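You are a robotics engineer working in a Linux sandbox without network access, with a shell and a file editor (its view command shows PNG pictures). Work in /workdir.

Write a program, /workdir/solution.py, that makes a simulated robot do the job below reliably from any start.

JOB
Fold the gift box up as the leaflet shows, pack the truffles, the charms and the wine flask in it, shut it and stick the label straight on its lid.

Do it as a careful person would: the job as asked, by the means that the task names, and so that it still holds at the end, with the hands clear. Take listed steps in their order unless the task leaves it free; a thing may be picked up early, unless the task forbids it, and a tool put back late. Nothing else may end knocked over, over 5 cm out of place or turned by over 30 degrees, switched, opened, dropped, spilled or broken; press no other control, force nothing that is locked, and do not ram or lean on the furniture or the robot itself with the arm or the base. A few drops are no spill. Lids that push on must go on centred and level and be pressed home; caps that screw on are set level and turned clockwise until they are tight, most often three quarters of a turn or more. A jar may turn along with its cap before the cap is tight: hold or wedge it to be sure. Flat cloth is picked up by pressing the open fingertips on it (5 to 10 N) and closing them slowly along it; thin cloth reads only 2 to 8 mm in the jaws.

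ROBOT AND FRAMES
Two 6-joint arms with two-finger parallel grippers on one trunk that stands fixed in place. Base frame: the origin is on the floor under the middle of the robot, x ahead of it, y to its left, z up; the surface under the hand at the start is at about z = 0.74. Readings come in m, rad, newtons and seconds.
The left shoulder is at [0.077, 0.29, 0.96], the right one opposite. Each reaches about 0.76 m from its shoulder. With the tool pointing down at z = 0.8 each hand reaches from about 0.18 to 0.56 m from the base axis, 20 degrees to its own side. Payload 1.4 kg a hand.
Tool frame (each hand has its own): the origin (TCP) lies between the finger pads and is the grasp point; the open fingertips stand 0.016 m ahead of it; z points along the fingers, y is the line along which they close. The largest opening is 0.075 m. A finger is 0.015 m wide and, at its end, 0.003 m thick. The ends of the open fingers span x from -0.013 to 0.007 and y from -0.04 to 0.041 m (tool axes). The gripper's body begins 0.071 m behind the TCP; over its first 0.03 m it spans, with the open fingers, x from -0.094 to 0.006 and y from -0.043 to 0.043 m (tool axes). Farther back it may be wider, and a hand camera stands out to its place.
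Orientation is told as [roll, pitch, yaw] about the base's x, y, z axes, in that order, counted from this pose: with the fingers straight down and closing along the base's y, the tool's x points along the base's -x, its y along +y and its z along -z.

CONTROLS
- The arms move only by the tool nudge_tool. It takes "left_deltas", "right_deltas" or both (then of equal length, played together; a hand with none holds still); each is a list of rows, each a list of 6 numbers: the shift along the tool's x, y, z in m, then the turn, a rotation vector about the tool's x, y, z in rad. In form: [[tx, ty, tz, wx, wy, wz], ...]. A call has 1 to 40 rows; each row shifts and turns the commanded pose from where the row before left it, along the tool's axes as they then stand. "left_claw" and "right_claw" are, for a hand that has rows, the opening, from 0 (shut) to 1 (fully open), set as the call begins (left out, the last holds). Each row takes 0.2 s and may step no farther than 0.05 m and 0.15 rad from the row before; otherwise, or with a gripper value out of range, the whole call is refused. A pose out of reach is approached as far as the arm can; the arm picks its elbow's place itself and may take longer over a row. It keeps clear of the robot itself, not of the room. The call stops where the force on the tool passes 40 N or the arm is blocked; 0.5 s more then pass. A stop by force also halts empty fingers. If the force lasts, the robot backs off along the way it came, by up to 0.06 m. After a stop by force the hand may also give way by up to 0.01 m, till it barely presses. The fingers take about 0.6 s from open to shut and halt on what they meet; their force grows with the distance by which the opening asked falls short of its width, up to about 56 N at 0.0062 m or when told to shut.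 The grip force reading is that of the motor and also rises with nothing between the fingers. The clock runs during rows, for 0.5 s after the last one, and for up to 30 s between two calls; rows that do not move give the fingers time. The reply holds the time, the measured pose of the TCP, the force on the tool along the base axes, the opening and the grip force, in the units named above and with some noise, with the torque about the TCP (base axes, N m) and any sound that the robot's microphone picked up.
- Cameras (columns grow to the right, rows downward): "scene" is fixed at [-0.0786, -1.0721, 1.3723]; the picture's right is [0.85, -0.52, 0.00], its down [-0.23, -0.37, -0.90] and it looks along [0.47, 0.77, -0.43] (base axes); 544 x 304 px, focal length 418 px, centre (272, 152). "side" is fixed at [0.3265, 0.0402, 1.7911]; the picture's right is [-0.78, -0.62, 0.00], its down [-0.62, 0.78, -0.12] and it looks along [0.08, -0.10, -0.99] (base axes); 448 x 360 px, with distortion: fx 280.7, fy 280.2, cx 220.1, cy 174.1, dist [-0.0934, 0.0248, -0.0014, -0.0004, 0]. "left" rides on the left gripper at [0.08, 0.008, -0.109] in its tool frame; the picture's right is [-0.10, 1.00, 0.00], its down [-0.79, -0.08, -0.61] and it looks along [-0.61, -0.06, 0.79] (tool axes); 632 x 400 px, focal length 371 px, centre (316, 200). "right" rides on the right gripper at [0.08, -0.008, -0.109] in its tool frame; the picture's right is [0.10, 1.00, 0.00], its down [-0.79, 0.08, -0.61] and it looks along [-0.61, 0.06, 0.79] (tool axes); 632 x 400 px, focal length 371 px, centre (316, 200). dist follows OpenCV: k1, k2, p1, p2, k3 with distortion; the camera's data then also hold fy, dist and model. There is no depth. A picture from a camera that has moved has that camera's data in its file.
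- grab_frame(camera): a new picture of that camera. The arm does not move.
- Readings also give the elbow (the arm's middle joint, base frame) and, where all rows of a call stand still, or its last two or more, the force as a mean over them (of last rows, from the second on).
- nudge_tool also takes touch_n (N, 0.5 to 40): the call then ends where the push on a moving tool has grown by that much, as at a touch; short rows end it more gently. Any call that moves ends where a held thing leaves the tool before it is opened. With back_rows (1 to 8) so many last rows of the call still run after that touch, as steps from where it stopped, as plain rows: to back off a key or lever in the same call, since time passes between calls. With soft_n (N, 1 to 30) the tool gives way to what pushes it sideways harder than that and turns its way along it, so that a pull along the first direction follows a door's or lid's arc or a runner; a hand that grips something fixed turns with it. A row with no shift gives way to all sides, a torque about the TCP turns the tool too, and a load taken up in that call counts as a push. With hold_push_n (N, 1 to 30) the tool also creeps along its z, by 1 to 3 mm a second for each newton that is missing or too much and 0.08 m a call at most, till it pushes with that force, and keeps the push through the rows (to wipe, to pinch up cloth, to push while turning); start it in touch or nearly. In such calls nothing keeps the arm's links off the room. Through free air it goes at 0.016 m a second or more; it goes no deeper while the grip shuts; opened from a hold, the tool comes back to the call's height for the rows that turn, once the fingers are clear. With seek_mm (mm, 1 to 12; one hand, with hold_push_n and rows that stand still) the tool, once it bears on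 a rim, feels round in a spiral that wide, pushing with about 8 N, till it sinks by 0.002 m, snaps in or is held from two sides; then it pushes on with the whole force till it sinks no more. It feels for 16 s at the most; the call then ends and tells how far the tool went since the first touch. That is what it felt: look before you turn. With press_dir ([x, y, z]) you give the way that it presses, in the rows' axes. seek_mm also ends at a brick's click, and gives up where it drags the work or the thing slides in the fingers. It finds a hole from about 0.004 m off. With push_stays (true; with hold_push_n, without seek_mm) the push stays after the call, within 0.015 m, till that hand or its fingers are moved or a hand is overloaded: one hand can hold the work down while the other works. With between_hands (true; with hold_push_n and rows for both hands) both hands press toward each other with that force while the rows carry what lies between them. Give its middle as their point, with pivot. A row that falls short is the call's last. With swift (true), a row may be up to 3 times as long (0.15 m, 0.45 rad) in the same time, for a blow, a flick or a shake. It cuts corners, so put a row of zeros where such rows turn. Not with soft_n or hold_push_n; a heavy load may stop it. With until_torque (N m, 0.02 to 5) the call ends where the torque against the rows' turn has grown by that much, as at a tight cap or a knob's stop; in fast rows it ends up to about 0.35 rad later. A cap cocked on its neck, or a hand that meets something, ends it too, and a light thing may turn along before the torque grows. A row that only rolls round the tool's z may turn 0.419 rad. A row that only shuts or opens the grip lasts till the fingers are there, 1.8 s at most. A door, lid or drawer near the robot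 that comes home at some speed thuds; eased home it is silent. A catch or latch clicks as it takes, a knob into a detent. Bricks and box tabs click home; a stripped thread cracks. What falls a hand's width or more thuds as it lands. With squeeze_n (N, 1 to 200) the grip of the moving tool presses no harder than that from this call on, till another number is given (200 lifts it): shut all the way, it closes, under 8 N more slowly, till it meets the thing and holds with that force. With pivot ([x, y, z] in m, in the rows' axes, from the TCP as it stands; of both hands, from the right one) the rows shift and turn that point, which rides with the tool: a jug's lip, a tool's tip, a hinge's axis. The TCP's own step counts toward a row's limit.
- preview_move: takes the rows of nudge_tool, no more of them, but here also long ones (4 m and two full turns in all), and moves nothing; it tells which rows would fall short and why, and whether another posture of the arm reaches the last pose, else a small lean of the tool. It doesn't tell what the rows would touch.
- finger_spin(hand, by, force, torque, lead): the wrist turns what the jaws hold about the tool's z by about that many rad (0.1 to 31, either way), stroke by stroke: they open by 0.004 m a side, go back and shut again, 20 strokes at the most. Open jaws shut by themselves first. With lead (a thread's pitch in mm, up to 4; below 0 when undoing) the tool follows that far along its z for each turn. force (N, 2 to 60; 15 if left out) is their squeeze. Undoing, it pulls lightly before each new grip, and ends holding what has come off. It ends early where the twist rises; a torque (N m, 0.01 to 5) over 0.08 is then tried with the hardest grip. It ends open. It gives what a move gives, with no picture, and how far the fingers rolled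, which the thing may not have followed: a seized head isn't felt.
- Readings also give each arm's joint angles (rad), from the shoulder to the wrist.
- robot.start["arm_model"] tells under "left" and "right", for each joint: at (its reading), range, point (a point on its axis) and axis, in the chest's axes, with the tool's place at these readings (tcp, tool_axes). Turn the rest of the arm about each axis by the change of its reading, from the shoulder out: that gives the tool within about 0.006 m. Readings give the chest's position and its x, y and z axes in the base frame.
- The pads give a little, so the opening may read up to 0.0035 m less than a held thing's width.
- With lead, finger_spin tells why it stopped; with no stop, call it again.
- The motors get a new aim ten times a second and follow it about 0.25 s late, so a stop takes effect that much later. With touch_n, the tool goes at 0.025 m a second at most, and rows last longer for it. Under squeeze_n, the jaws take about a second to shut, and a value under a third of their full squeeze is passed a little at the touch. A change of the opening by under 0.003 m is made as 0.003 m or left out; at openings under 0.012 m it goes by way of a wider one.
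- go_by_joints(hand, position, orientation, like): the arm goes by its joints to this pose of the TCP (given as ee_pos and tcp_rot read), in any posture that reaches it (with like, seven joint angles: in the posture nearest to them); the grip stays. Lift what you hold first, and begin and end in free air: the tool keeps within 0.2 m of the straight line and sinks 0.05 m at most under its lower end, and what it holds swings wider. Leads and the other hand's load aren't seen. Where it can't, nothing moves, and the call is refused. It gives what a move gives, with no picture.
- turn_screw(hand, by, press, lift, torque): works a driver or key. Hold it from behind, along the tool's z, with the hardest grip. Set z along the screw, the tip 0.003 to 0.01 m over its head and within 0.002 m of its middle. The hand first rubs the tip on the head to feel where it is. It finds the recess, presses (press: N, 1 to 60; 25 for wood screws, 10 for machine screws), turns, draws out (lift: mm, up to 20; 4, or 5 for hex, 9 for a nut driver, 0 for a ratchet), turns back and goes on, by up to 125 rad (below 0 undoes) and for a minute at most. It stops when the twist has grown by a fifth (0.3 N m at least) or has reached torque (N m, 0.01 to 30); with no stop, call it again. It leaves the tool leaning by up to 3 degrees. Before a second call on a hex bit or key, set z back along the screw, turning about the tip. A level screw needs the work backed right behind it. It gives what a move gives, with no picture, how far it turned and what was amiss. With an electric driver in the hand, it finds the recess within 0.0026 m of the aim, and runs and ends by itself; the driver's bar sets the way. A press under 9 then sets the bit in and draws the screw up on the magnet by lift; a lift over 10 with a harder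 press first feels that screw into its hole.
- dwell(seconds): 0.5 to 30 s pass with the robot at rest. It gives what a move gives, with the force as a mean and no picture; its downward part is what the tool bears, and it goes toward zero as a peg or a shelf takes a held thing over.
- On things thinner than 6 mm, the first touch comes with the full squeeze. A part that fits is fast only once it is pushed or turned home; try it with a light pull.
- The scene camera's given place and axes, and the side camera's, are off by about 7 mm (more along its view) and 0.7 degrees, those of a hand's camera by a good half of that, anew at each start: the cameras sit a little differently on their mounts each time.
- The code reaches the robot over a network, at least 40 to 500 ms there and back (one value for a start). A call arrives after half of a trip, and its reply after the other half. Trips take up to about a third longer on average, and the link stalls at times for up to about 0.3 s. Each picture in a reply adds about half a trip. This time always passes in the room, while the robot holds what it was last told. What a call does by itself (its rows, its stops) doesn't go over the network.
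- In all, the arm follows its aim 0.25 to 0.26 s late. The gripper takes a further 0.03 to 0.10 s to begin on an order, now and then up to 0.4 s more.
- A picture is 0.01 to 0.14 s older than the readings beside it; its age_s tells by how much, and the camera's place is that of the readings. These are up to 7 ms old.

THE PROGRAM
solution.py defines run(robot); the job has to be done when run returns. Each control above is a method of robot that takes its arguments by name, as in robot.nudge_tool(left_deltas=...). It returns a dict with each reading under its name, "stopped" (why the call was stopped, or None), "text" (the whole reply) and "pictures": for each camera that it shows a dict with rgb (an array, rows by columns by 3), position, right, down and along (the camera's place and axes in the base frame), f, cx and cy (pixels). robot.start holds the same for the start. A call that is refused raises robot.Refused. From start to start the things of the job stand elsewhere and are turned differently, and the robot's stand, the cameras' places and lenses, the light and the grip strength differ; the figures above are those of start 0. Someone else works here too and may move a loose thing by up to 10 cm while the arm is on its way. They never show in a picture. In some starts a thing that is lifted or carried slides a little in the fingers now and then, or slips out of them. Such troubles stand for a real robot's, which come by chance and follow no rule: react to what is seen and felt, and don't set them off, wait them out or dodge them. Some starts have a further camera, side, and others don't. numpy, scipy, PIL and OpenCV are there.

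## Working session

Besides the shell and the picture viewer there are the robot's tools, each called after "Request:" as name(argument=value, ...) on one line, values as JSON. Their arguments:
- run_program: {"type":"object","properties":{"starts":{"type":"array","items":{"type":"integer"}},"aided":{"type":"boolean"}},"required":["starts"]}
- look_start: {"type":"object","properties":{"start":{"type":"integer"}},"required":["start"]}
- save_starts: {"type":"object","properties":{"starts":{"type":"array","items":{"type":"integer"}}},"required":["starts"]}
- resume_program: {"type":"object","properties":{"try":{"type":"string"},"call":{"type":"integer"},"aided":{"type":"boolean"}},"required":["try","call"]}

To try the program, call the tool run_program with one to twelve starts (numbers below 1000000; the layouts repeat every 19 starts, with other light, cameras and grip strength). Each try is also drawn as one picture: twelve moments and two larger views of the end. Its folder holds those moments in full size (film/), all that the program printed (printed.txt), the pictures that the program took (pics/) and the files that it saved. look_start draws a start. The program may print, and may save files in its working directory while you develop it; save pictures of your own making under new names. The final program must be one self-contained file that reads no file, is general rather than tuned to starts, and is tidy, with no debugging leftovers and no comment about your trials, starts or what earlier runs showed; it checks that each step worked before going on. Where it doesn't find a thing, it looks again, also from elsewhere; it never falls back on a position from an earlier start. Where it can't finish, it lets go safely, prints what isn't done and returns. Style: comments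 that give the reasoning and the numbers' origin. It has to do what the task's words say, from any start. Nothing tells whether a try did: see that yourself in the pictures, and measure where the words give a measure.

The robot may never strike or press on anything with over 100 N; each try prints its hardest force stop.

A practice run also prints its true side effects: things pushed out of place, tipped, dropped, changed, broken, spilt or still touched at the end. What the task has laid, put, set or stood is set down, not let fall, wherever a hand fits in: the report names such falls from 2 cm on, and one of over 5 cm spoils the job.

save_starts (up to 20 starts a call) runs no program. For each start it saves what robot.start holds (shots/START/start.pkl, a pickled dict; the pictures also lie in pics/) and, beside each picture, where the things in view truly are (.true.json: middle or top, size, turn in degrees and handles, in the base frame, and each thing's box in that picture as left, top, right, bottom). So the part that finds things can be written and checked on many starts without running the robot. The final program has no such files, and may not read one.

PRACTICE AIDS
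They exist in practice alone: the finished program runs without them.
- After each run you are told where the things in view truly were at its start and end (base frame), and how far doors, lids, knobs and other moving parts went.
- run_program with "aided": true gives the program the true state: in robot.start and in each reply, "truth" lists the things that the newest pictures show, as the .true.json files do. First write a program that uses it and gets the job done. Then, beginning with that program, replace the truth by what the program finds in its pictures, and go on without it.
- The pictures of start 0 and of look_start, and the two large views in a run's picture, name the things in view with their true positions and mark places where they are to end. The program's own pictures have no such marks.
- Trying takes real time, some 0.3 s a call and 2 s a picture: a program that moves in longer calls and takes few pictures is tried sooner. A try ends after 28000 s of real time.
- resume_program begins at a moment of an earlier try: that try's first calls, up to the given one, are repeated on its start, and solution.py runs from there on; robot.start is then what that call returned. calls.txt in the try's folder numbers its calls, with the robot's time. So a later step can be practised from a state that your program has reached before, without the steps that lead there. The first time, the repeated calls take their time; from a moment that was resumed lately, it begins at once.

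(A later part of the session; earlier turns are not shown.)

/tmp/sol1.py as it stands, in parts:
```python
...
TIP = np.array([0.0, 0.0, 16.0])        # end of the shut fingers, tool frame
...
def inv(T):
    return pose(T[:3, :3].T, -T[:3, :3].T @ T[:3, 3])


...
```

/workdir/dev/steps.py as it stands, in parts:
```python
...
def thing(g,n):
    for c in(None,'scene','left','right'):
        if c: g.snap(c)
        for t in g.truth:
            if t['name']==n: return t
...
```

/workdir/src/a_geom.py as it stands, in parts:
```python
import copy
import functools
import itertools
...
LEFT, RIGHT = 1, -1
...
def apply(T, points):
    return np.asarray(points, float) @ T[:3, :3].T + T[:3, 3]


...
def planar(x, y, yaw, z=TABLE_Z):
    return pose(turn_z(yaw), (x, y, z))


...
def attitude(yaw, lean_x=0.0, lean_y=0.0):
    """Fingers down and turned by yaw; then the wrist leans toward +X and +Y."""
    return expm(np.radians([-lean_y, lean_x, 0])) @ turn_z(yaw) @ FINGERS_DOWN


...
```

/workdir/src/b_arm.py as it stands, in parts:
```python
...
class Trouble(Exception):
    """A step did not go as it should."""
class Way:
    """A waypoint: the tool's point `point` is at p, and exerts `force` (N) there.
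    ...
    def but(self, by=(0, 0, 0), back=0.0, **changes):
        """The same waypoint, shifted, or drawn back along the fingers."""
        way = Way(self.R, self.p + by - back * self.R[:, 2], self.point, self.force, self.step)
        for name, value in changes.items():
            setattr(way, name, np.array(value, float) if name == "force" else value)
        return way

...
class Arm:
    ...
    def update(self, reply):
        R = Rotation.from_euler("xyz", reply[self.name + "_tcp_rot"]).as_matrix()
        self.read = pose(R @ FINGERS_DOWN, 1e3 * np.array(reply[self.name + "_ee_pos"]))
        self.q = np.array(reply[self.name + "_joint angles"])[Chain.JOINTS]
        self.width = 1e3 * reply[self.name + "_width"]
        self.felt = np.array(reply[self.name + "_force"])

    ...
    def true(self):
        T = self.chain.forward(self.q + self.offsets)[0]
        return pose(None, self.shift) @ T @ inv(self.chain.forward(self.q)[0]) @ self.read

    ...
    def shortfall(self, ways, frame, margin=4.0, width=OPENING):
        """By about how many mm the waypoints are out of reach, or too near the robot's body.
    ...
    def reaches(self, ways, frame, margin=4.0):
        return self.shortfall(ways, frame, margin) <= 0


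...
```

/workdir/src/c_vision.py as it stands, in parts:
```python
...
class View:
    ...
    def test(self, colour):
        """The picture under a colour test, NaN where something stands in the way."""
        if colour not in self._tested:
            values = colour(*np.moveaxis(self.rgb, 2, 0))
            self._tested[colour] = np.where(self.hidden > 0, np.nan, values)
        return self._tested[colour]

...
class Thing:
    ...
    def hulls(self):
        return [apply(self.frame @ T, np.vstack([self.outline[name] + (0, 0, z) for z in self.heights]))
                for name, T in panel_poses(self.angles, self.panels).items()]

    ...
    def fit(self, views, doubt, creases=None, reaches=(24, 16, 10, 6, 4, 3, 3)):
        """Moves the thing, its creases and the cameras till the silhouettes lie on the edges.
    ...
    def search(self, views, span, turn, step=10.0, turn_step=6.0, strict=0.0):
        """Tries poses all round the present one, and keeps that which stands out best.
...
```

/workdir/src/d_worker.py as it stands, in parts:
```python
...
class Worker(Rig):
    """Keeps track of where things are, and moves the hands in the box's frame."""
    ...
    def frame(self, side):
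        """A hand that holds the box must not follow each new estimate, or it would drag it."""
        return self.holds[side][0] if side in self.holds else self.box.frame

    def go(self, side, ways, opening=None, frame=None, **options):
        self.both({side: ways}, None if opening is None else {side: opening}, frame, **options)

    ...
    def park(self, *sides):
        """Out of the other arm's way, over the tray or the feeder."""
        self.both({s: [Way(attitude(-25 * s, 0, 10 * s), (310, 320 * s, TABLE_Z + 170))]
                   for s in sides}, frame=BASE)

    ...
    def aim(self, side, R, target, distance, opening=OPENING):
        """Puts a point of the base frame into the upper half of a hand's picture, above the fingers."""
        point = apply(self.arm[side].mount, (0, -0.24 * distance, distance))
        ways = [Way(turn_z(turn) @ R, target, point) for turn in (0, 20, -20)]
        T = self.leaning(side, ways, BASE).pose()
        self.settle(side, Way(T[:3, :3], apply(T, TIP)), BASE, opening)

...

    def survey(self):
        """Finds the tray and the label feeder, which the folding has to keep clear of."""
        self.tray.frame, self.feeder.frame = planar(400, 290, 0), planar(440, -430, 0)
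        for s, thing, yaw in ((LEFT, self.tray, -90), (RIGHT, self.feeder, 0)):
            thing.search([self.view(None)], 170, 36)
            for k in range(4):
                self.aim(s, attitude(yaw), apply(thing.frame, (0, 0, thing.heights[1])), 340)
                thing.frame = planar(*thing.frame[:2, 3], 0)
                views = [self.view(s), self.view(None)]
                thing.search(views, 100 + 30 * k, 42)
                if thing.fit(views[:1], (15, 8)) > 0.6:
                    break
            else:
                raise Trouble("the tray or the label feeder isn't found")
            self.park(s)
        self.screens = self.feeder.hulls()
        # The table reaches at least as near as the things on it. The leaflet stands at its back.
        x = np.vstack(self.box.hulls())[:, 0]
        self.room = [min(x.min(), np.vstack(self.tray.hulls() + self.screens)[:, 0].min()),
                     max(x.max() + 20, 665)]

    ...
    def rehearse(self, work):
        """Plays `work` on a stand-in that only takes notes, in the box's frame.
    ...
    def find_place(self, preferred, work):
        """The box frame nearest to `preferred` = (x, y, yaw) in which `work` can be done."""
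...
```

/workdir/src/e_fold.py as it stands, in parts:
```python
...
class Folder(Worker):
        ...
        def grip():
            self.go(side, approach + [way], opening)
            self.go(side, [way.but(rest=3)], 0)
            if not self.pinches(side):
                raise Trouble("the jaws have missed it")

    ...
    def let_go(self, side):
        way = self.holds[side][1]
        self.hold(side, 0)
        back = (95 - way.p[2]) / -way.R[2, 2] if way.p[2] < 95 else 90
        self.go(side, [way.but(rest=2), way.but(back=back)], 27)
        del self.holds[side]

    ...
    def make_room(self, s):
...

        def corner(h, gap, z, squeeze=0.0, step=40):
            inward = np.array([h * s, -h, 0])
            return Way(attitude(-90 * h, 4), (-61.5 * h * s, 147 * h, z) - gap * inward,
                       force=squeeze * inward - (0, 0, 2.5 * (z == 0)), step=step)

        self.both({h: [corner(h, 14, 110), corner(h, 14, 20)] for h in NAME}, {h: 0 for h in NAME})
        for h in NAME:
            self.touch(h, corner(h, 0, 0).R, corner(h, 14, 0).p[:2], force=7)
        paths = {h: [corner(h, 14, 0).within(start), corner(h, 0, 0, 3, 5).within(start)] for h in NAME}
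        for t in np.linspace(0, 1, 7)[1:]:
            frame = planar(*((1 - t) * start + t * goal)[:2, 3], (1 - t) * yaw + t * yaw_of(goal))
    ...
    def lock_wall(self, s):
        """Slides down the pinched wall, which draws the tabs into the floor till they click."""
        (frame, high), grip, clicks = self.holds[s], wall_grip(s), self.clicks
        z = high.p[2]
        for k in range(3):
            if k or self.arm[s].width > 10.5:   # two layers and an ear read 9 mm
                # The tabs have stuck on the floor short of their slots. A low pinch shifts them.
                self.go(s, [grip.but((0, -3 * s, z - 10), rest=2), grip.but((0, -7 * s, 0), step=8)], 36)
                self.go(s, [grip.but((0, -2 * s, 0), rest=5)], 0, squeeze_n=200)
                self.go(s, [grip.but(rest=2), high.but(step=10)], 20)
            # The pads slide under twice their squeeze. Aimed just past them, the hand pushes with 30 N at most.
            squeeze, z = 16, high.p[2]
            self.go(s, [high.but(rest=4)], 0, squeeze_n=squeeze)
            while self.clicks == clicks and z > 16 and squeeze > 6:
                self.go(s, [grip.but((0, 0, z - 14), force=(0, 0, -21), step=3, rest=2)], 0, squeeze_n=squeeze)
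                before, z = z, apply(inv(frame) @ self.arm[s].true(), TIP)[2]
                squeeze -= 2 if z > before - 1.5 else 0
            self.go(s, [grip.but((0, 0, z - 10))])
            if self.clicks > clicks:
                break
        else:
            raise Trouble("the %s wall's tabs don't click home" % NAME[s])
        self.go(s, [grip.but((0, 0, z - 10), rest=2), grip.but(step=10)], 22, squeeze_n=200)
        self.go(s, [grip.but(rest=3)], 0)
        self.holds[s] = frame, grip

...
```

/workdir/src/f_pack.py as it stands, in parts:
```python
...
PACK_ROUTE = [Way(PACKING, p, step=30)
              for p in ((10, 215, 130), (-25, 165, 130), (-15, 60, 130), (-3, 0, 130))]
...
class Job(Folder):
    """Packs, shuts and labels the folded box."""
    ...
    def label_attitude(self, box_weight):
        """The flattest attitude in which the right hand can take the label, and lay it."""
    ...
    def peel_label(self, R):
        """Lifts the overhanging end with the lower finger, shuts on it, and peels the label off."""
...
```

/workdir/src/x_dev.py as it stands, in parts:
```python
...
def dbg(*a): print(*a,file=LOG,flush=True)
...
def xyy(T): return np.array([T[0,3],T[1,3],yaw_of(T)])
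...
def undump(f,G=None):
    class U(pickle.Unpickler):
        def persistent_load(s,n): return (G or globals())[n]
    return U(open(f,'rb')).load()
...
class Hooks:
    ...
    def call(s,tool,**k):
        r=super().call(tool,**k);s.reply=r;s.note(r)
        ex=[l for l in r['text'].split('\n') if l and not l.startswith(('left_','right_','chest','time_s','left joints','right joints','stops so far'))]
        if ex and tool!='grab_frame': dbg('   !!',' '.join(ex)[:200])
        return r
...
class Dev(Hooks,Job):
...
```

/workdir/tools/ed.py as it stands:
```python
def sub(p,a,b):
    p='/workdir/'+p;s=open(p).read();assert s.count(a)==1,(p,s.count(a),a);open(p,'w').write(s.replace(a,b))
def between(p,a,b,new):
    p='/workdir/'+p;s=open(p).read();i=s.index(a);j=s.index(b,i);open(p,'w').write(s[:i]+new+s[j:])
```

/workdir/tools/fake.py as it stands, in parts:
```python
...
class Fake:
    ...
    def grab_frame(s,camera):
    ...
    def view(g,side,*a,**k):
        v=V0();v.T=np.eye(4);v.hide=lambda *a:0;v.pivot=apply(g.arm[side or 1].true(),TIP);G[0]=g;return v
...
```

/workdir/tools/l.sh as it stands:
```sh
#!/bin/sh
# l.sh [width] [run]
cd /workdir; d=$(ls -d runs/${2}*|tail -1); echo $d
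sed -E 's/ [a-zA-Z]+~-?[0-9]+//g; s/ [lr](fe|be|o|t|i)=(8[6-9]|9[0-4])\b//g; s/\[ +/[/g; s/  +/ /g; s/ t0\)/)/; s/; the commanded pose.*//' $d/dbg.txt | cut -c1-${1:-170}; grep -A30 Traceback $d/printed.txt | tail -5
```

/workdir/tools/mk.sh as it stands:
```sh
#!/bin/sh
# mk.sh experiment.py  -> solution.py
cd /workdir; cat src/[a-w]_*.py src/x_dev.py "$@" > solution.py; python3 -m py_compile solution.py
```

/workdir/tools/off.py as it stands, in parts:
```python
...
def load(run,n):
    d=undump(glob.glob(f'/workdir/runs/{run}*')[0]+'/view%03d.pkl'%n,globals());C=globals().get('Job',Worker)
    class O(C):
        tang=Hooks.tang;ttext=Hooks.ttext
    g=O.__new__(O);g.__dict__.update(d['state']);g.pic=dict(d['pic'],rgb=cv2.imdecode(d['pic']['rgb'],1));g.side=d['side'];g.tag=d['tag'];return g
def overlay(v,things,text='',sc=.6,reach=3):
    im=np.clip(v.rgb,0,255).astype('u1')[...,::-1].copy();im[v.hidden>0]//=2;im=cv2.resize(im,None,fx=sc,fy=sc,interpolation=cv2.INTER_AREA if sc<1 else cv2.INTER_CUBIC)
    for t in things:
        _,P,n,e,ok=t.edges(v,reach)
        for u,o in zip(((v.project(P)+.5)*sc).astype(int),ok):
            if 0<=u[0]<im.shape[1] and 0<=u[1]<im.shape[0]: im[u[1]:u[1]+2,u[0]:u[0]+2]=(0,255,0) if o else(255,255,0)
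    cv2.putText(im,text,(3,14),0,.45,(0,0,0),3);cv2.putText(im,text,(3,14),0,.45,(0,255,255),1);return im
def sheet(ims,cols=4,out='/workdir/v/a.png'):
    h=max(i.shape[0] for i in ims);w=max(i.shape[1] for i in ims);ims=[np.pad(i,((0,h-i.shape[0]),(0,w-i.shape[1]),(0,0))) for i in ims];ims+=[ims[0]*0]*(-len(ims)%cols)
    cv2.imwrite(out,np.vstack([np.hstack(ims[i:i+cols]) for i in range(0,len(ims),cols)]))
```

```bash
cd /workdir; cat > /tmp/a.py <<'E'
import sys;sys.path.insert(0,'/workdir/tools')
from off import *
ims=[];d='112_start96'
fs=sorted(glob.glob(f'/workdir/runs/{d}/view*.pkl'))
for f in fs[-10:]:
    n=int(f[-7:-4]);g=load(d,n)
    if g.side or len(ims)<2:
        v=Worker.view(g,g.side,g.pic);t=g.tray if g.side==1 else g.feeder
        ims.append(overlay(v,[t],'%d'%n,.45))
        if g.side: ims.append(cv2.resize(cv2.cvtColor((200*(1.2+np.nan_to_num(v.test(grey)))/1.5).astype('u1'),cv2.COLOR_GRAY2BGR),None,fx=.45,fy=.45))
sheet(ims[:8],4)
E
python3 /tmp/a.py
```

```text
(no output)
```

View /workdir/v/a.png

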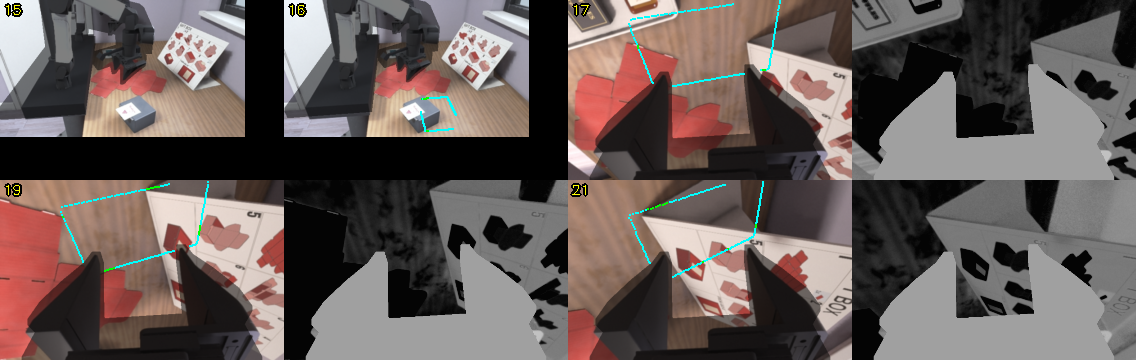

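```bash
cd /workdir; PYTHONPATH=tools python3 - <<'E'
from ed import *
between('src/d_worker.py','    def survey(self):','        self.screens = self.feeder.hulls()','''    def find_beside(self, s, thing, R):
        """Finds the tray or the feeder, which stand some 100 mm off the blank's sides."""
        for x, beside in ((420, 350), (380, 430), (460, 280)):
            thing.frame = planar(x, self.box.frame[1, 3] + beside * s, 0)
            for span in (110, 40):
                self.aim(s, R, apply(thing.frame, (0, 0, thing.heights[1])), 380)
                thing.frame = planar(*thing.frame[:2, 3], 0)
                views = [self.view(s), self.view(None)]
                thing.search(views, span, 42)
                seen = copy.copy(thing)
                if seen.fit(views[:1], (15, 8)) > 0.6:
                    thing.frame = seen.frame
                    return self.park(s)
        raise Trouble("the tray or the label feeder isn't found")

    def survey(self):
        """Finds what the folding has to keep clear of."""
        self.find_beside(LEFT, self.tray, attitude(-90, 0, -15))       # leaning away from the wall
        self.find_beside(RIGHT, self.feeder, attitude(0))
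''')
sub('src/e_fold.py','''        def corner(h, gap, z, squeeze=0.0, step=40):
            inward = np.array([h * s, -h, 0])
            return Way(attitude(-90 * h, 4), (-61.5 * h * s, 147 * h, z) - gap * inward,
                       force=squeeze * inward - (0, 0, 2.5 * (z == 0)), step=step)

''','''        def corner(h, gap, z, squeeze=0.0, step=40):
            inward = np.array([h * s, -h, 0])
            R = attitude(-90 * h - yaw, lean) if h == s else attitude(-90 * h, 4)
            return Way(R, (-61.5 * h * s, 147 * h, z) - gap * inward,
                       force=squeeze * inward - (0, 0, 2.5 * (z == 0)), step=step)

        for lean in (4, 8, 12, 16):     # the nearer hand turns its flat side to the shelf, and leans off it
            if self.arm[s].reaches([corner(s, 14, 0)], start):
                break
''')
sub('src/e_fold.py','''                self.go(s, [grip.but((0, 0, z - 14), force=(0, 0, -21), step=3, rest=2)], 0, squeeze_n=squeeze)
''','''                with contextlib.suppress(Trouble):      # a stop by force only means that they have stuck
                    self.go(s, [grip.but((0, 0, z - 14), force=(0, 0, -20), step=3, rest=2)], 0, squeeze_n=squeeze)
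''')
sub('src/a_geom.py','import copy\n','import contextlib\nimport copy\n')
E
sed -n '/def make_room/,/def lift_front/p' src/e_fold.py | sed -n '20,34p'; sed -n '353,364p' runs/112_start102/calls.txt | tr '\n' ';'; tools/l.sh 150 112_start102 | tail -6;  sed -n '157,164p' runs/112_start106/calls.txt | tr '\n' ';'; tools/l.sh 150 112_start103 | grep -B2 -A3 leant; grep -h "cal \|survey" runs/112*/dbg.txt runs/109*/dbg.txt | cut -c1-130
```

```text
                break
        # A fingertip in each of two opposite corners between ear and flap steers it fully.

        def corner(h, gap, z, squeeze=0.0, step=40):
            inward = np.array([h * s, -h, 0])
            R = attitude(-90 * h - yaw, lean) if h == s else attitude(-90 * h, 4)
            return Way(R, (-61.5 * h * s, 147 * h, z) - gap * inward,
                       force=squeeze * inward - (0, 0, 2.5 * (z == 0)), step=step)

        for lean in (4, 8, 12, 16):     # the nearer hand turns its flat side to the shelf, and leans off it
            if self.arm[s].reaches([corner(s, 14, 0)], start):
                break
        self.both({h: [corner(h, 14, 110), corner(h, 14, 20)] for h in NAME}, {h: 0 for h in NAME})
        for h in NAME:
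            self.touch(h, corner(h, 0, 0).R, corner(h, 14, 0).p[:2], force=7)
353 766.4 s grab_frame;354 772.2 s nudge_tool;355 772.3 s grab_frame;356 776.7 s nudge_tool;357 779.1 s nudge_tool;358 781.5 s nudge_tool;359 784.0 s nudge_tool;360 784.9 s nudge_tool;361 786.9 s nudge_tool;362 791.6 s nudge_tool;363 791.7 s grab_frame;364 791.9 s grab_frame; settle off 2.7
 settle off 3.4
 settle off 3.1
 settle off 3.1
 settle off 2.5
STOP sticking the label on taking the label: the label isn't found
157 316.1 s nudge_tool;158 318.0 s nudge_tool;159 319.8 s nudge_tool;160 321.6 s nudge_tool;161 323.8 s nudge_tool;162 325.4 s nudge_tool;163 326.7 s nudge_tool; settle off 4.5
 item v58 ffles e(-1.9 12.4 y1.2)
 !! the left forearm leant on something, up to 9 N
 settle off 4.6
 inbox True v60 [0.83, 1.0, 67.0]
627 c224 pack_item truffles | B=89 F=89 box(337 24 y12)
54 cal t box e(-2.0 -1.2 y0.0) [-0.9  0.8 -0.7  1.3 -2.2  0.3] [ 0.1 -0.1  0.3  0.4  0.8  0.7]
70 survey  tray e(-5.2 -0.5 y-0.6) eeder e(-7.3 -3.7 y0.2)
65 cal t box e(7.7 9.7 y1.3) [-2.3  0.5 -0.2  0.6 -1.5 -2.7] [ 1.2 -0.8  0.2 -3.7 -1.5  1.4]
84 survey  tray e(-2.1 13.2 y1.2) eeder e(15.2 12.7 y2.9)
54 cal t box e(-7.8 -5.4 y-2.4) [ 2.4  0.3 -0.3 -1.0  1.0 -0.1] [-3.0  0.6  0.6  3.1 -1.8  1.7]
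68 survey  tray e(2.8 -9.6 y-2.8) eeder e(-25.3 -11.4 y-1.8)
54 cal t box e(-1.0 10.0 y1.7) [-0.9  0.3  0.1  2.1  0.9 -1.1] [ 1.9 -0.3  0.1 -2.0 -0.0 -1.9]
67 survey  tray e(-12.7 9.4 y0.9) eeder e(5.2 13.1 y1.5)
58 cal t box e(-6.3 1.2 y0.1) [-0.5  0.9 -0.8  2.4 -0.9 -1.8] [-0.4  0.3 -0.0  1.3 -0.9  2.5]
74 survey  tray e(-7.2 0.9 y-0.6) eeder e(-9.7 -0.2 y-0.2)
54 cal t box e(-3.6 -0.1 y-0.7) [ 1.7 -0.5  0.7 -0.8  2.7  0.1] [0.0 0.1 0.3 0.6 0.7 0.2]
62 cal t box e(4.2 6.7 y0.8) [-0.7  1.2 -1.4  1.6  1.3 -2.9] [ 0.7 -0.8  0.8 -2.3 -0.2  5.5]
81 survey  tray e(-2.6 10.1 y0.4) eeder e(5.1 8.1 y1.3)
54 cal t box e(-0.1 0.9 y-0.3) [-0.1 -0.2  0.3 -0.4 -0.9 -1.2] [ 1.8  0.4 -0.6 -1.2  2.3 -2.6]
68 survey  tray e(-0.5 0.7 y0.9) eeder e(1.8 1.1 y0.6)
57 cal t box e(-4.2 -3.6 y-0.4) [ 0.4  0.8 -0.9  0.8  0.5  4.1] [-0.8 -0.8  1.1  0.2 -0.6  0.2]
72 survey  tray e(-2.2 -5.5 y-1.0) eeder e(-10.5 -4.9 y-0.6)
65 cal t box e(-1.9 -3.6 y-0.4) [ 0.4 -0.0  0.3 -0.9 -0.9 -1.6] [-1.0 -0.0  0.1  0.7 -0.5  4.7]
84 survey  tray e(1.8 0.4 y-0.9) eeder e(-10.4 -3.5 y-3.3)
56 cal t box e(9.9 -8.6 y-1.3) [ 2.4 -0.4 -1.0 -1.9  3.2 -1.8] [-1.1  0.4 -0.7 -0.8 -0.6 -3.2]
73 survey  tray e(12.9 -15.1 y-1.3) eeder e(-1.1 -12.8 y-0.4)
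58 cal t box e(0.1 3.1 y0.4) [-0.2  1.2 -1.1  1.7  1.6  0.8] [ 1.1 -0.8  0.3 -1.1  1.4 -1.9]
74 survey  tray e(-2.9 4.7 y0.3) eeder e(3.9 1.2 y1.1)
```

```bash
cd /workdir; tools/l.sh 150 112_start103 | sed -n '/SAVED s5/,/SAVED s6/p' | grep -v "settle" | cut -c1-120; cat > dev/k1.py <<'E'

def run(robot):
    g=robot.g=Dev(robot,'112_start102/c353',353);g.watch=('peel_label',)
    R=g.label_attitude(1);dbg(g.lab);call=g.call;n=[0]
    def c2(tool,**k):
        r=call(tool,**k);n[0]+=1
        if 1<n[0]<7:
            p=robot.grab_frame(camera='right')['pictures']['right'];cv2.imwrite('z%d.png'%n[0],np.asarray(p['rgb'])[...,::-1]);A=g.arm[-1]
            dbg('   in label frame',apply(inv(g.label.frame)@A.true(),TIP),r['right_grip_force'],r['right_force'],r['right_moment'])
        return r
    g.call=c2
    try: g.peel_label(R)
    except Trouble as t: print('STOP',str(t)[:60])
E
tools/mk.sh dev/k1.py
```

```text
SAVED s5 call 219 t=570
 !! left hand out of reach, approached as far as the arm can: row 3 (row 3: the arm would meet the robot's body; short b
574 c219 carry L | B=89 F=89 box(332 29 y7)
 look L v54 q0.95 e(7.8 4.4 y2.3) rt-3 li+3 lt-3 ri+4 sh [-0.1 0.1 1.2]
 item v58 ffles e(-1.9 12.4 y1.2)
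 !! the left forearm leant on something, up to 9 N
 inbox True v60 [0.83, 1.0, 67.0]
627 c224 pack_item truffles | B=89 F=89 box(337 24 y12)
 look L v61 q0.98 e(6.8 7.4 y1.4) rt-3 li+3 lt-3 ri+4 sh [0.1 2.6 1.0]
 item v65 harms e(-1.7 12.3 y1.5)
 inbox True v67 [0.82, 0.89, 58.0]
671 c244 pack_item charms | B=89 F=89 box(338 23 y13)
 look L v68 q0.98 e(7.3 7.8 y1.3) rt-3 li+3 lt-3 ri+4 sh [0.1 2.7 1.3]
 item v72 flask e(0.1 10.9 y2.4)
 inbox True v74 [0.67, 1.0, 40.0]
715 c264 pack_item wine flask | B=89 F=89 box(338 23 y13)
SAVED s6 call 284 t=715
```

Request:
resume_program(try="112_start102", call=353, aided=true)

```text
start 102: the program crashed; ended at 766 s after 0 calls; force stops 0; side effects: none; picture: runs/113_start102/film.png
truly, at the start (base frame, m): gift box middle [0.383, 0.024, 0.741], turned -70.0 degrees; truffles middle [0.388, 0.352, 0.753], turned 74.0 degrees; gift box inside top [0.387, 0.026, 0.743], turned -70.0 degrees; charms middle [0.47, 0.328, 0.753], turned 74.0 degrees; wine flask middle [0.307, 0.376, 0.755], turned 164.0 degrees; label middle [0.395, -0.358, 0.815], turned -105.0 degrees; label feeder middle [0.437, -0.369, 0.777], turned -105.0 degrees; gift box left inner wall middle [0.313, 0.218, 0.741], turned to 0.0 degrees (shut 90.0, open 0.0); gift tray middle [0.388, 0.352, 0.746], turned 74.0 degrees; gift box left wall top middle [0.326, 0.182, 0.741], turned to 0.0 degrees (shut 90.0, open 0.0); gift box left outer wall middle [0.339, 0.146, 0.741], turned to -0.0 degrees (shut 90.0, open 0.0); gift box left back ear middle [0.429, 0.164, 0.741], turned to 0.0 degrees (shut 90.0, open 0.0); gift box left front ear middle [0.259, 0.101, 0.741], turned to -0.0 degrees (shut 90.0, open 0.0); gift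 box left lid wing middle [0.517, 0.189, 0.741], turned to 0.0 degrees (shut 90.0, open 0.0); gift box right inner wall middle [0.454, -0.169, 0.741], turned to 0.0 degrees (shut 90.0, open 0.0); gift box right front ear middle [0.338, -0.115, 0.741], turned to -0.0 degrees (shut 90.0, open 0.0)
truly, at the end (base frame, m): gift box middle [0.339, 0.014, 0.741], turned -79.0 degrees; truffles middle [0.34, 0.022, 0.751], turned -79.0 degrees; gift box inside top [0.343, 0.015, 0.743], turned -79.0 degrees; charms middle [0.342, 0.014, 0.768], turned 100.0 degrees; wine flask middle [0.338, 0.03, 0.786], turned 11.0 degrees; label middle [0.395, -0.358, 0.815], turned -105.0 degrees; label feeder middle [0.437, -0.369, 0.777], turned -105.0 degrees; gift tray middle [0.388, 0.352, 0.746], turned 74.0 degrees; gift box left wall top middle [0.323, 0.103, 0.812], turned to 91.8 degrees (shut 90.0, open 0.0); gift box left outer wall middle [0.322, 0.106, 0.777], turned to 89.6 degrees (shut 90.0, open 0.0); gift box left back ear middle [0.353, 0.108, 0.775], turned to 89.5 degrees (shut 90.0, open 0.0); gift box left inner wall middle [0.323, 0.099, 0.777], turned to 87.7 degrees (shut 90.0, open 0.0); gift box left lid wing middle [0.326, 0.095, 0.784], turned to 90.4 degrees (shut 90.0, open 0.0); gift box left front ear middle [0.292, 0.097, 0.776], turned to 89.5 degrees (shut 90.0, open 0.0); gift box right wall top middle [0.356, -0.075, 0.812], turned to 93.0 degrees (shut 90.0, open 0.0); gift box lid middle [0.34, 0.014, 0.81], turned to 91.3 degrees (shut 90.0, open 0.0)
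truly, parts that move: gift box left inner wall turns from 90 (shut) to 0 (open) degrees: 0 at the start, 0 to 110.8 on the way, 87.7 at the end; gift box left wall top turns from 90 (shut) to 0 (open) degrees: 0 at the start, 0 to 96 on the way, 91.8 at the end; gift box left outer wall turns from 90 (shut) to 0 (open) degrees: -0 at the start, -0.4 to 90.4 on the way, 89.6 at the end; gift box left back ear turns from 90 (shut) to 0 (open) degrees: 0 at the start, 0 to 125.8 on the way, 89.5 at the end; gift box left front ear turns from 90 (shut) to 0 (open) degrees: -0 at the start, -22.4 to 147.7 on the way, 89.5 at the end; gift box left lid wing turns from 90 (shut) to 0 (open) degrees: 0 at the start, -1.4 to 158.2 on the way, 90.4 at the end; gift box right inner wall turns from 90 (shut) to 0 (open) degrees: 0 at the start, 0 to 107.3 on the way, 86.4 at the end; gift box right front ear turns from 90 (shut) to 0 (open) degrees: -0 at the start, -22.4 to 143.5 on the way, 89.5 at the end
Traceback (most recent call last):
  File "solution.py", line 2197, in run
    try: g.peel_label(R)
         ~~~~~~~~~~~~^^^
  File "solution.py", line 2113, in f
    if s.keep: dump(s.state(),'c%d.pkl'%c)
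               ~~~~^^^^^^^^^^^^^^^^^^^^^^^
  File "solution.py", line 2072, in dump
    def dump(o,f): _P(open(f,'wb')).dump(o)
                   ~~~~~~~~~~~~~~~~~~~~~^^^
AttributeError: Can't get local object 'run.<locals>.c2'
```

```bash
cd /workdir; sed -i "s/g.watch=('peel_label',)/g.watch=('peel_label',);g.keep=False/" dev/k1.py; tools/mk.sh dev/k1.py; cat > /tmp/a.py <<'E'
import sys;sys.path.insert(0,'/workdir/tools')
from off import *
g=Job.__new__(Job);g.__dict__.update(undump('/workdir/runs/112_start103/c219.pkl',globals()))
print(xyy(g.box.frame),xyy(g.tray.frame),g.room,g.holds[1][1].p,xyy(g.holds[1][0]))
h=Job.__new__(Job);h.__dict__.update(undump('/workdir/runs/112_start103/c224.pkl',globals()));print(xyy(h.box.frame))
def work(job):
    job.let_go(LEFT)
    job.go(LEFT, PACK_ROUTE + [PACK_ROUTE[-1].but((0, 0, -125))])
ways,_=g.rehearse(work);A=g.arm[1]
for pl in ((357,-11,27),(365,0,27),(375,-11,27),(332,29,7),(345,20,15)): print(pl,[round(A.shortfall([w],planar(*pl),6,40)) for w in ways[1]])
print(xyy(g.find_place((358, min(0, g.tray.frame[1, 3] - 300), 27),work)))
E
python3 /tmp/a.py; tools/l.sh 200 112_start103 | grep -E "carry|reach"
```

```text
[330.6  56.6   0.7] [463.9 302.2   5.2] [np.float64(205.5840685213207), np.float64(683.0093160106628)] [-25.0  90.0  10.0] [330.6  56.6   0.7]
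[359.1  -0.1  26.8]
(357, -11, 27) [2, 0, 0, 0, 0, 0, 0]
(365, 0, 27) [0, 0, 0, 0, 0, 0, 0]
(375, -11, 27) [0, 0, 0, 0, 0, 0, 0]
(332, 29, 7) [3, 0, 0, 0, 0, 0, 0]
(345, 20, 15) [2, 0, 0, 0, 0, 0, 0]
[359.1  -0.1  26.8]
140 c58 carry R | F=86 box(304 -34 y2)
 !! left hand out of reach, approached as far as the arm can: row 6 (row 6: the arm would meet the robot's body; short by 0.006 m and 0.017 rad)
230 c92 carry R | B=62 F=90 box(324 -76 y-3)
321 c120 carry R | B=70 F=90 box(323 -10 y-1)
410 c158 carry L | B=87 F=88 li=100 lt=81 box(322 39 y-1 t1)
 !! right hand out of reach, approached as far as the arm can: row 6 (row 6: the arm would meet the other arm; short by 0.007 m and 0.0 rad)
 !! left hand out of reach, approached as far as the arm can: row 3 (row 3: the arm would meet the robot's body; short by 0.014 m and 0.07 rad)
574 c219 carry L | B=89 F=89 box(332 29 y7)
 !! left hand out of reach, approached as far as the arm can: row 4 (row 4: the arm would meet the robot's body; short by 0.004 m and 0.017 rad)
741 c291 carry L | B=89 F=89 box(335 1 y9)
```

Request:
resume_program(try="112_start102", call=353, aided=true)

```text
start 102: the program ran to its end; ended at 786 s after 12 calls; force stops 1, the hardest at 40 N; side effects: gb label is still touched; picture: runs/114_start102/film.png
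truly, at the start (base frame, m): gift box middle [0.383, 0.024, 0.741], turned -70.0 degrees; truffles middle [0.388, 0.352, 0.753], turned 74.0 degrees; gift box inside top [0.387, 0.026, 0.743], turned -70.0 degrees; charms middle [0.47, 0.328, 0.753], turned 74.0 degrees; wine flask middle [0.307, 0.376, 0.755], turned 164.0 degrees; label middle [0.395, -0.358, 0.815], turned -105.0 degrees; label feeder middle [0.437, -0.369, 0.777], turned -105.0 degrees; gift box left inner wall middle [0.313, 0.218, 0.741], turned to 0.0 degrees (shut 90.0, open 0.0); gift tray middle [0.388, 0.352, 0.746], turned 74.0 degrees; gift box left wall top middle [0.326, 0.182, 0.741], turned to 0.0 degrees (shut 90.0, open 0.0); gift box left outer wall middle [0.339, 0.146, 0.741], turned to -0.0 degrees (shut 90.0, open 0.0); gift box left back ear middle [0.429, 0.164, 0.741], turned to 0.0 degrees (shut 90.0, open 0.0); gift box left front ear middle [0.259, 0.101, 0.741], turned to -0.0 degrees (shut 90.0, open 0.0); gift box left lid wing middle [0.517, 0.189, 0.741], turned to 0.0 degrees (shut 90.0, open 0.0); gift box right inner wall middle [0.454, -0.169, 0.741], turned to 0.0 degrees (shut 90.0, open 0.0); gift box right front ear middle [0.338, -0.115, 0.741], turned to -0.0 degrees (shut 90.0, open 0.0)
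truly, at the end (base frame, m): gift box middle [0.339, 0.014, 0.741], turned -79.0 degrees; label middle [0.4, -0.359, 0.826], turned -105.0 degrees; label feeder middle [0.437, -0.369, 0.777], turned -105.0 degrees; gift tray middle [0.388, 0.352, 0.746], turned 74.0 degrees; gift box left wall top middle [0.323, 0.103, 0.812], turned to 91.8 degrees (shut 90.0, open 0.0); gift box left outer wall middle [0.322, 0.106, 0.777], turned to 89.6 degrees (shut 90.0, open 0.0); gift box left inner wall middle [0.323, 0.099, 0.777], turned to 87.7 degrees (shut 90.0, open 0.0); gift box left lid wing middle [0.326, 0.095, 0.784], turned to 90.4 degrees (shut 90.0, open 0.0); gift box right wall top middle [0.356, -0.075, 0.812], turned to 93.0 degrees (shut 90.0, open 0.0); gift box right outer wall middle [0.356, -0.078, 0.777], turned to 89.6 degrees (shut 90.0, open 0.0); gift box right inner wall middle [0.355, -0.071, 0.777], turned to 86.4 degrees (shut 90.0, open 0.0); gift box right lid wing middle [0.356, -0.066, 0.784], turned to 90.7 degrees (shut 90.0, open 0.0); gift box lid middle [0.34, 0.014, 0.81], turned to 91.3 degrees (shut 90.0, open 0.0); gift box back wall middle [0.394, 0.024, 0.777], turned to 91.1 degrees (shut 90.0, open 0.0); gift box tuck flap middle [0.286, 0.004, 0.776], turned to 88.3 degrees (shut 90.0, open 0.0); gift box front wall middle [0.283, 0.004, 0.777], turned to 89.3 degrees (shut 90.0, open 0.0)
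truly, parts that move: gift box left inner wall turns from 90 (shut) to 0 (open) degrees: 0 at the start, 0 to 87.7 on the way, 87.7 at the end; gift box left wall top turns from 90 (shut) to 0 (open) degrees: 0 at the start, 0 to 91.8 on the way, 91.8 at the end; gift box left outer wall turns from 90 (shut) to 0 (open) degrees: -0 at the start, -0 to 89.6 on the way, 89.6 at the end; gift box left back ear turns from 90 (shut) to 0 (open) degrees: 0 at the start, 0 to 0 on the way, 0 at the end; gift box left front ear turns from 90 (shut) to 0 (open) degrees: -0 at the start, -0 to -0 on the way, -0 at the end; gift box left lid wing turns from 90 (shut) to 0 (open) degrees: 0 at the start, 0 to 90.4 on the way, 90.4 at the end; gift box right inner wall turns from 90 (shut) to 0 (open) degrees: 0 at the start, 0 to 86.4 on the way, 86.4 at the end; gift box right front ear turns from 90 (shut) to 0 (open) degrees: -0 at the start, -0 to -0 on the way, -0 at the end
STOP stopped in row 1 (right hand): the force on the tool passed
```

```bash
cd /workdir; ls; ls runs | tail -5; ls runs/114_start102 runs/114_start102/* | head -50; cat runs/114_start102/dbg.txt 2>/dev/null || cat runs/114_start102/files/dbg.txt; wc src/*
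```

```text
__pycache__
dev
old
pics
runs
shots
solution.py
src
start0
tools
v
112_start106
112_start107
112_start96
113_start102
114_start102
runs/114_start102/calls.txt
runs/114_start102/dbg.txt
runs/114_start102/film.png
runs/114_start102/printed.txt
runs/114_start102/solution.py
runs/114_start102/z2.png
runs/114_start102/z3.png
runs/114_start102/z4.png
runs/114_start102/z5.png
runs/114_start102/z6.png

runs/114_start102:
calls.txt
dbg.txt
film
film.png
pics
printed.txt
solution.py
z2.png
z3.png
z4.png
z5.png
z6.png

runs/114_start102/film:
00_766s.png
01_766s.png
02_766s.png
03_766s.png
04_766s.png
05_766s.png
06_766s.png
07_766s.png
08_766s.png
09_786s.png
10_786s.png
11_786s.png

runs/114_start102/pics:
404_scene.json
404_scene.png
406_right.json
406_right.png
408_right.json
408_right.png
410_right.json
410_right.png
412_right.json
412_right.png
([0.0, 0.0], 52, 0, 1)
      c354 R [ -64 -355  120]>[ -63 -355  119] F[ 1  0 -1] w72 | B=91 F=89 L=91 T=88 lbe~90 lfe~90 li=88 lo=90 lt=92 lw=90 rbe~90 rfe~90 ri=86 ro=90 rt=93 rw=91 box(339 14 y11 t0)
   in label frame [-2.6  1.4 20.1] 0.1 [0.6, 0.1, -1.1] [0.01, -0.04, -0.01]
      c357 R [ -42 -365   75]>[ -41 -364   73] F[ 1  0 -1] w72 | B=91 F=89 L=91 T=88 lbe~90 lfe~90 li=88 lo=90 lt=92 lw=90 rbe~90 rfe~90 ri=86 ro=90 rt=93 rw=91 box(339 14 y11 t0)
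   in label frame [-9.8  0.7 14.0] 0.1 [1.4, -0.7, -1.0] [0.01, 0.0, 0.02]
      c359 R [ -35 -368   80]>[ -35 -367   78] F[ 1 -1 -1] w54 | B=91 F=89 L=91 T=88 lbe~90 lfe~90 li=88 lo=90 lt=92 lw=90 rbe~90 rfe~90 ri=86 ro=90 rt=93 rw=91 box(339 14 y11 t0)
   in label frame [-16.3   0.1   8.6] 0.2 [1.2, -1.3, -0.2] [0.0, 0.01, 0.04]
      c361 R [ -35 -368   80]>[ -35 -368   78] F[ 1 -1  0] w36 | B=91 F=89 L=91 T=88 lbe~90 lfe~90 li=88 lo=90 lt=92 lw=90 rbe~90 rfe~90 ri=86 ro=90 rt=93 rw=91 box(339 14 y11 t0)
   in label frame [-24.3   0.1   3.1] 0.1 [1.4, -0.4, -0.1] [0.02, 0.07, 0.0]
      c363 R [ -35 -368   80]>[ -35 -368   78] F[1 0 0] w18 | B=91 F=89 L=91 T=88 lbe~90 lfe~90 li=88 lo=90 lt=92 lw=90 rbe~90 rfe~90 ri=86 ro=90 rt=93 rw=91 box(339 14 y11 t0)
   !! stopped in row 1 (right hand): the force on the tool passed its limit at 40 N (the readings are from after the stop); the commanded pose is now the measured one
   in label frame [-19.6  -1.6   9.0] 54.9 [-5.9, 3.0, 6.2] [-0.15, 0.09, -0.21]
      c365 R [ -32 -371   84]>[ -32 -371   84] F[-6  3  6] w0 | B=91 F=89 L=91 T=88 lbe~90 lfe~90 li=88 lo=90 lt=92 lw=90 rbe~90 rfe~90 ri=86 ro=90 rt=93 rw=91 box(339 14 y11 t0)
786 c353 peel_label  TROUBLE stopped in row 1 (right hand): the force on the tool passed its limit at 40 N (the readings are from after the stop); the commanded pose is now the measured one | B=91 F=89 L=91 T=88 lbe~90 lfe~90 li=88 lo=90 lt=92 lw=90 rbe~90 rfe~90 ri=86 ro=90 rt=93 rw=91 box(339 14 y11 t0)
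   193    938   7160 src/a_geom.py
   221   1318  10486 src/b_arm.py
   394   2608  20137 src/c_vision.py
   317   1941  16579 src/d_worker.py
   500   3259  25815 src/e_fold.py
   420   2622  22285 src/f_pack.py
    12     37    331 src/g_run.py
   128    525   8044 src/x_dev.py
  2185  13248 110837 total
```

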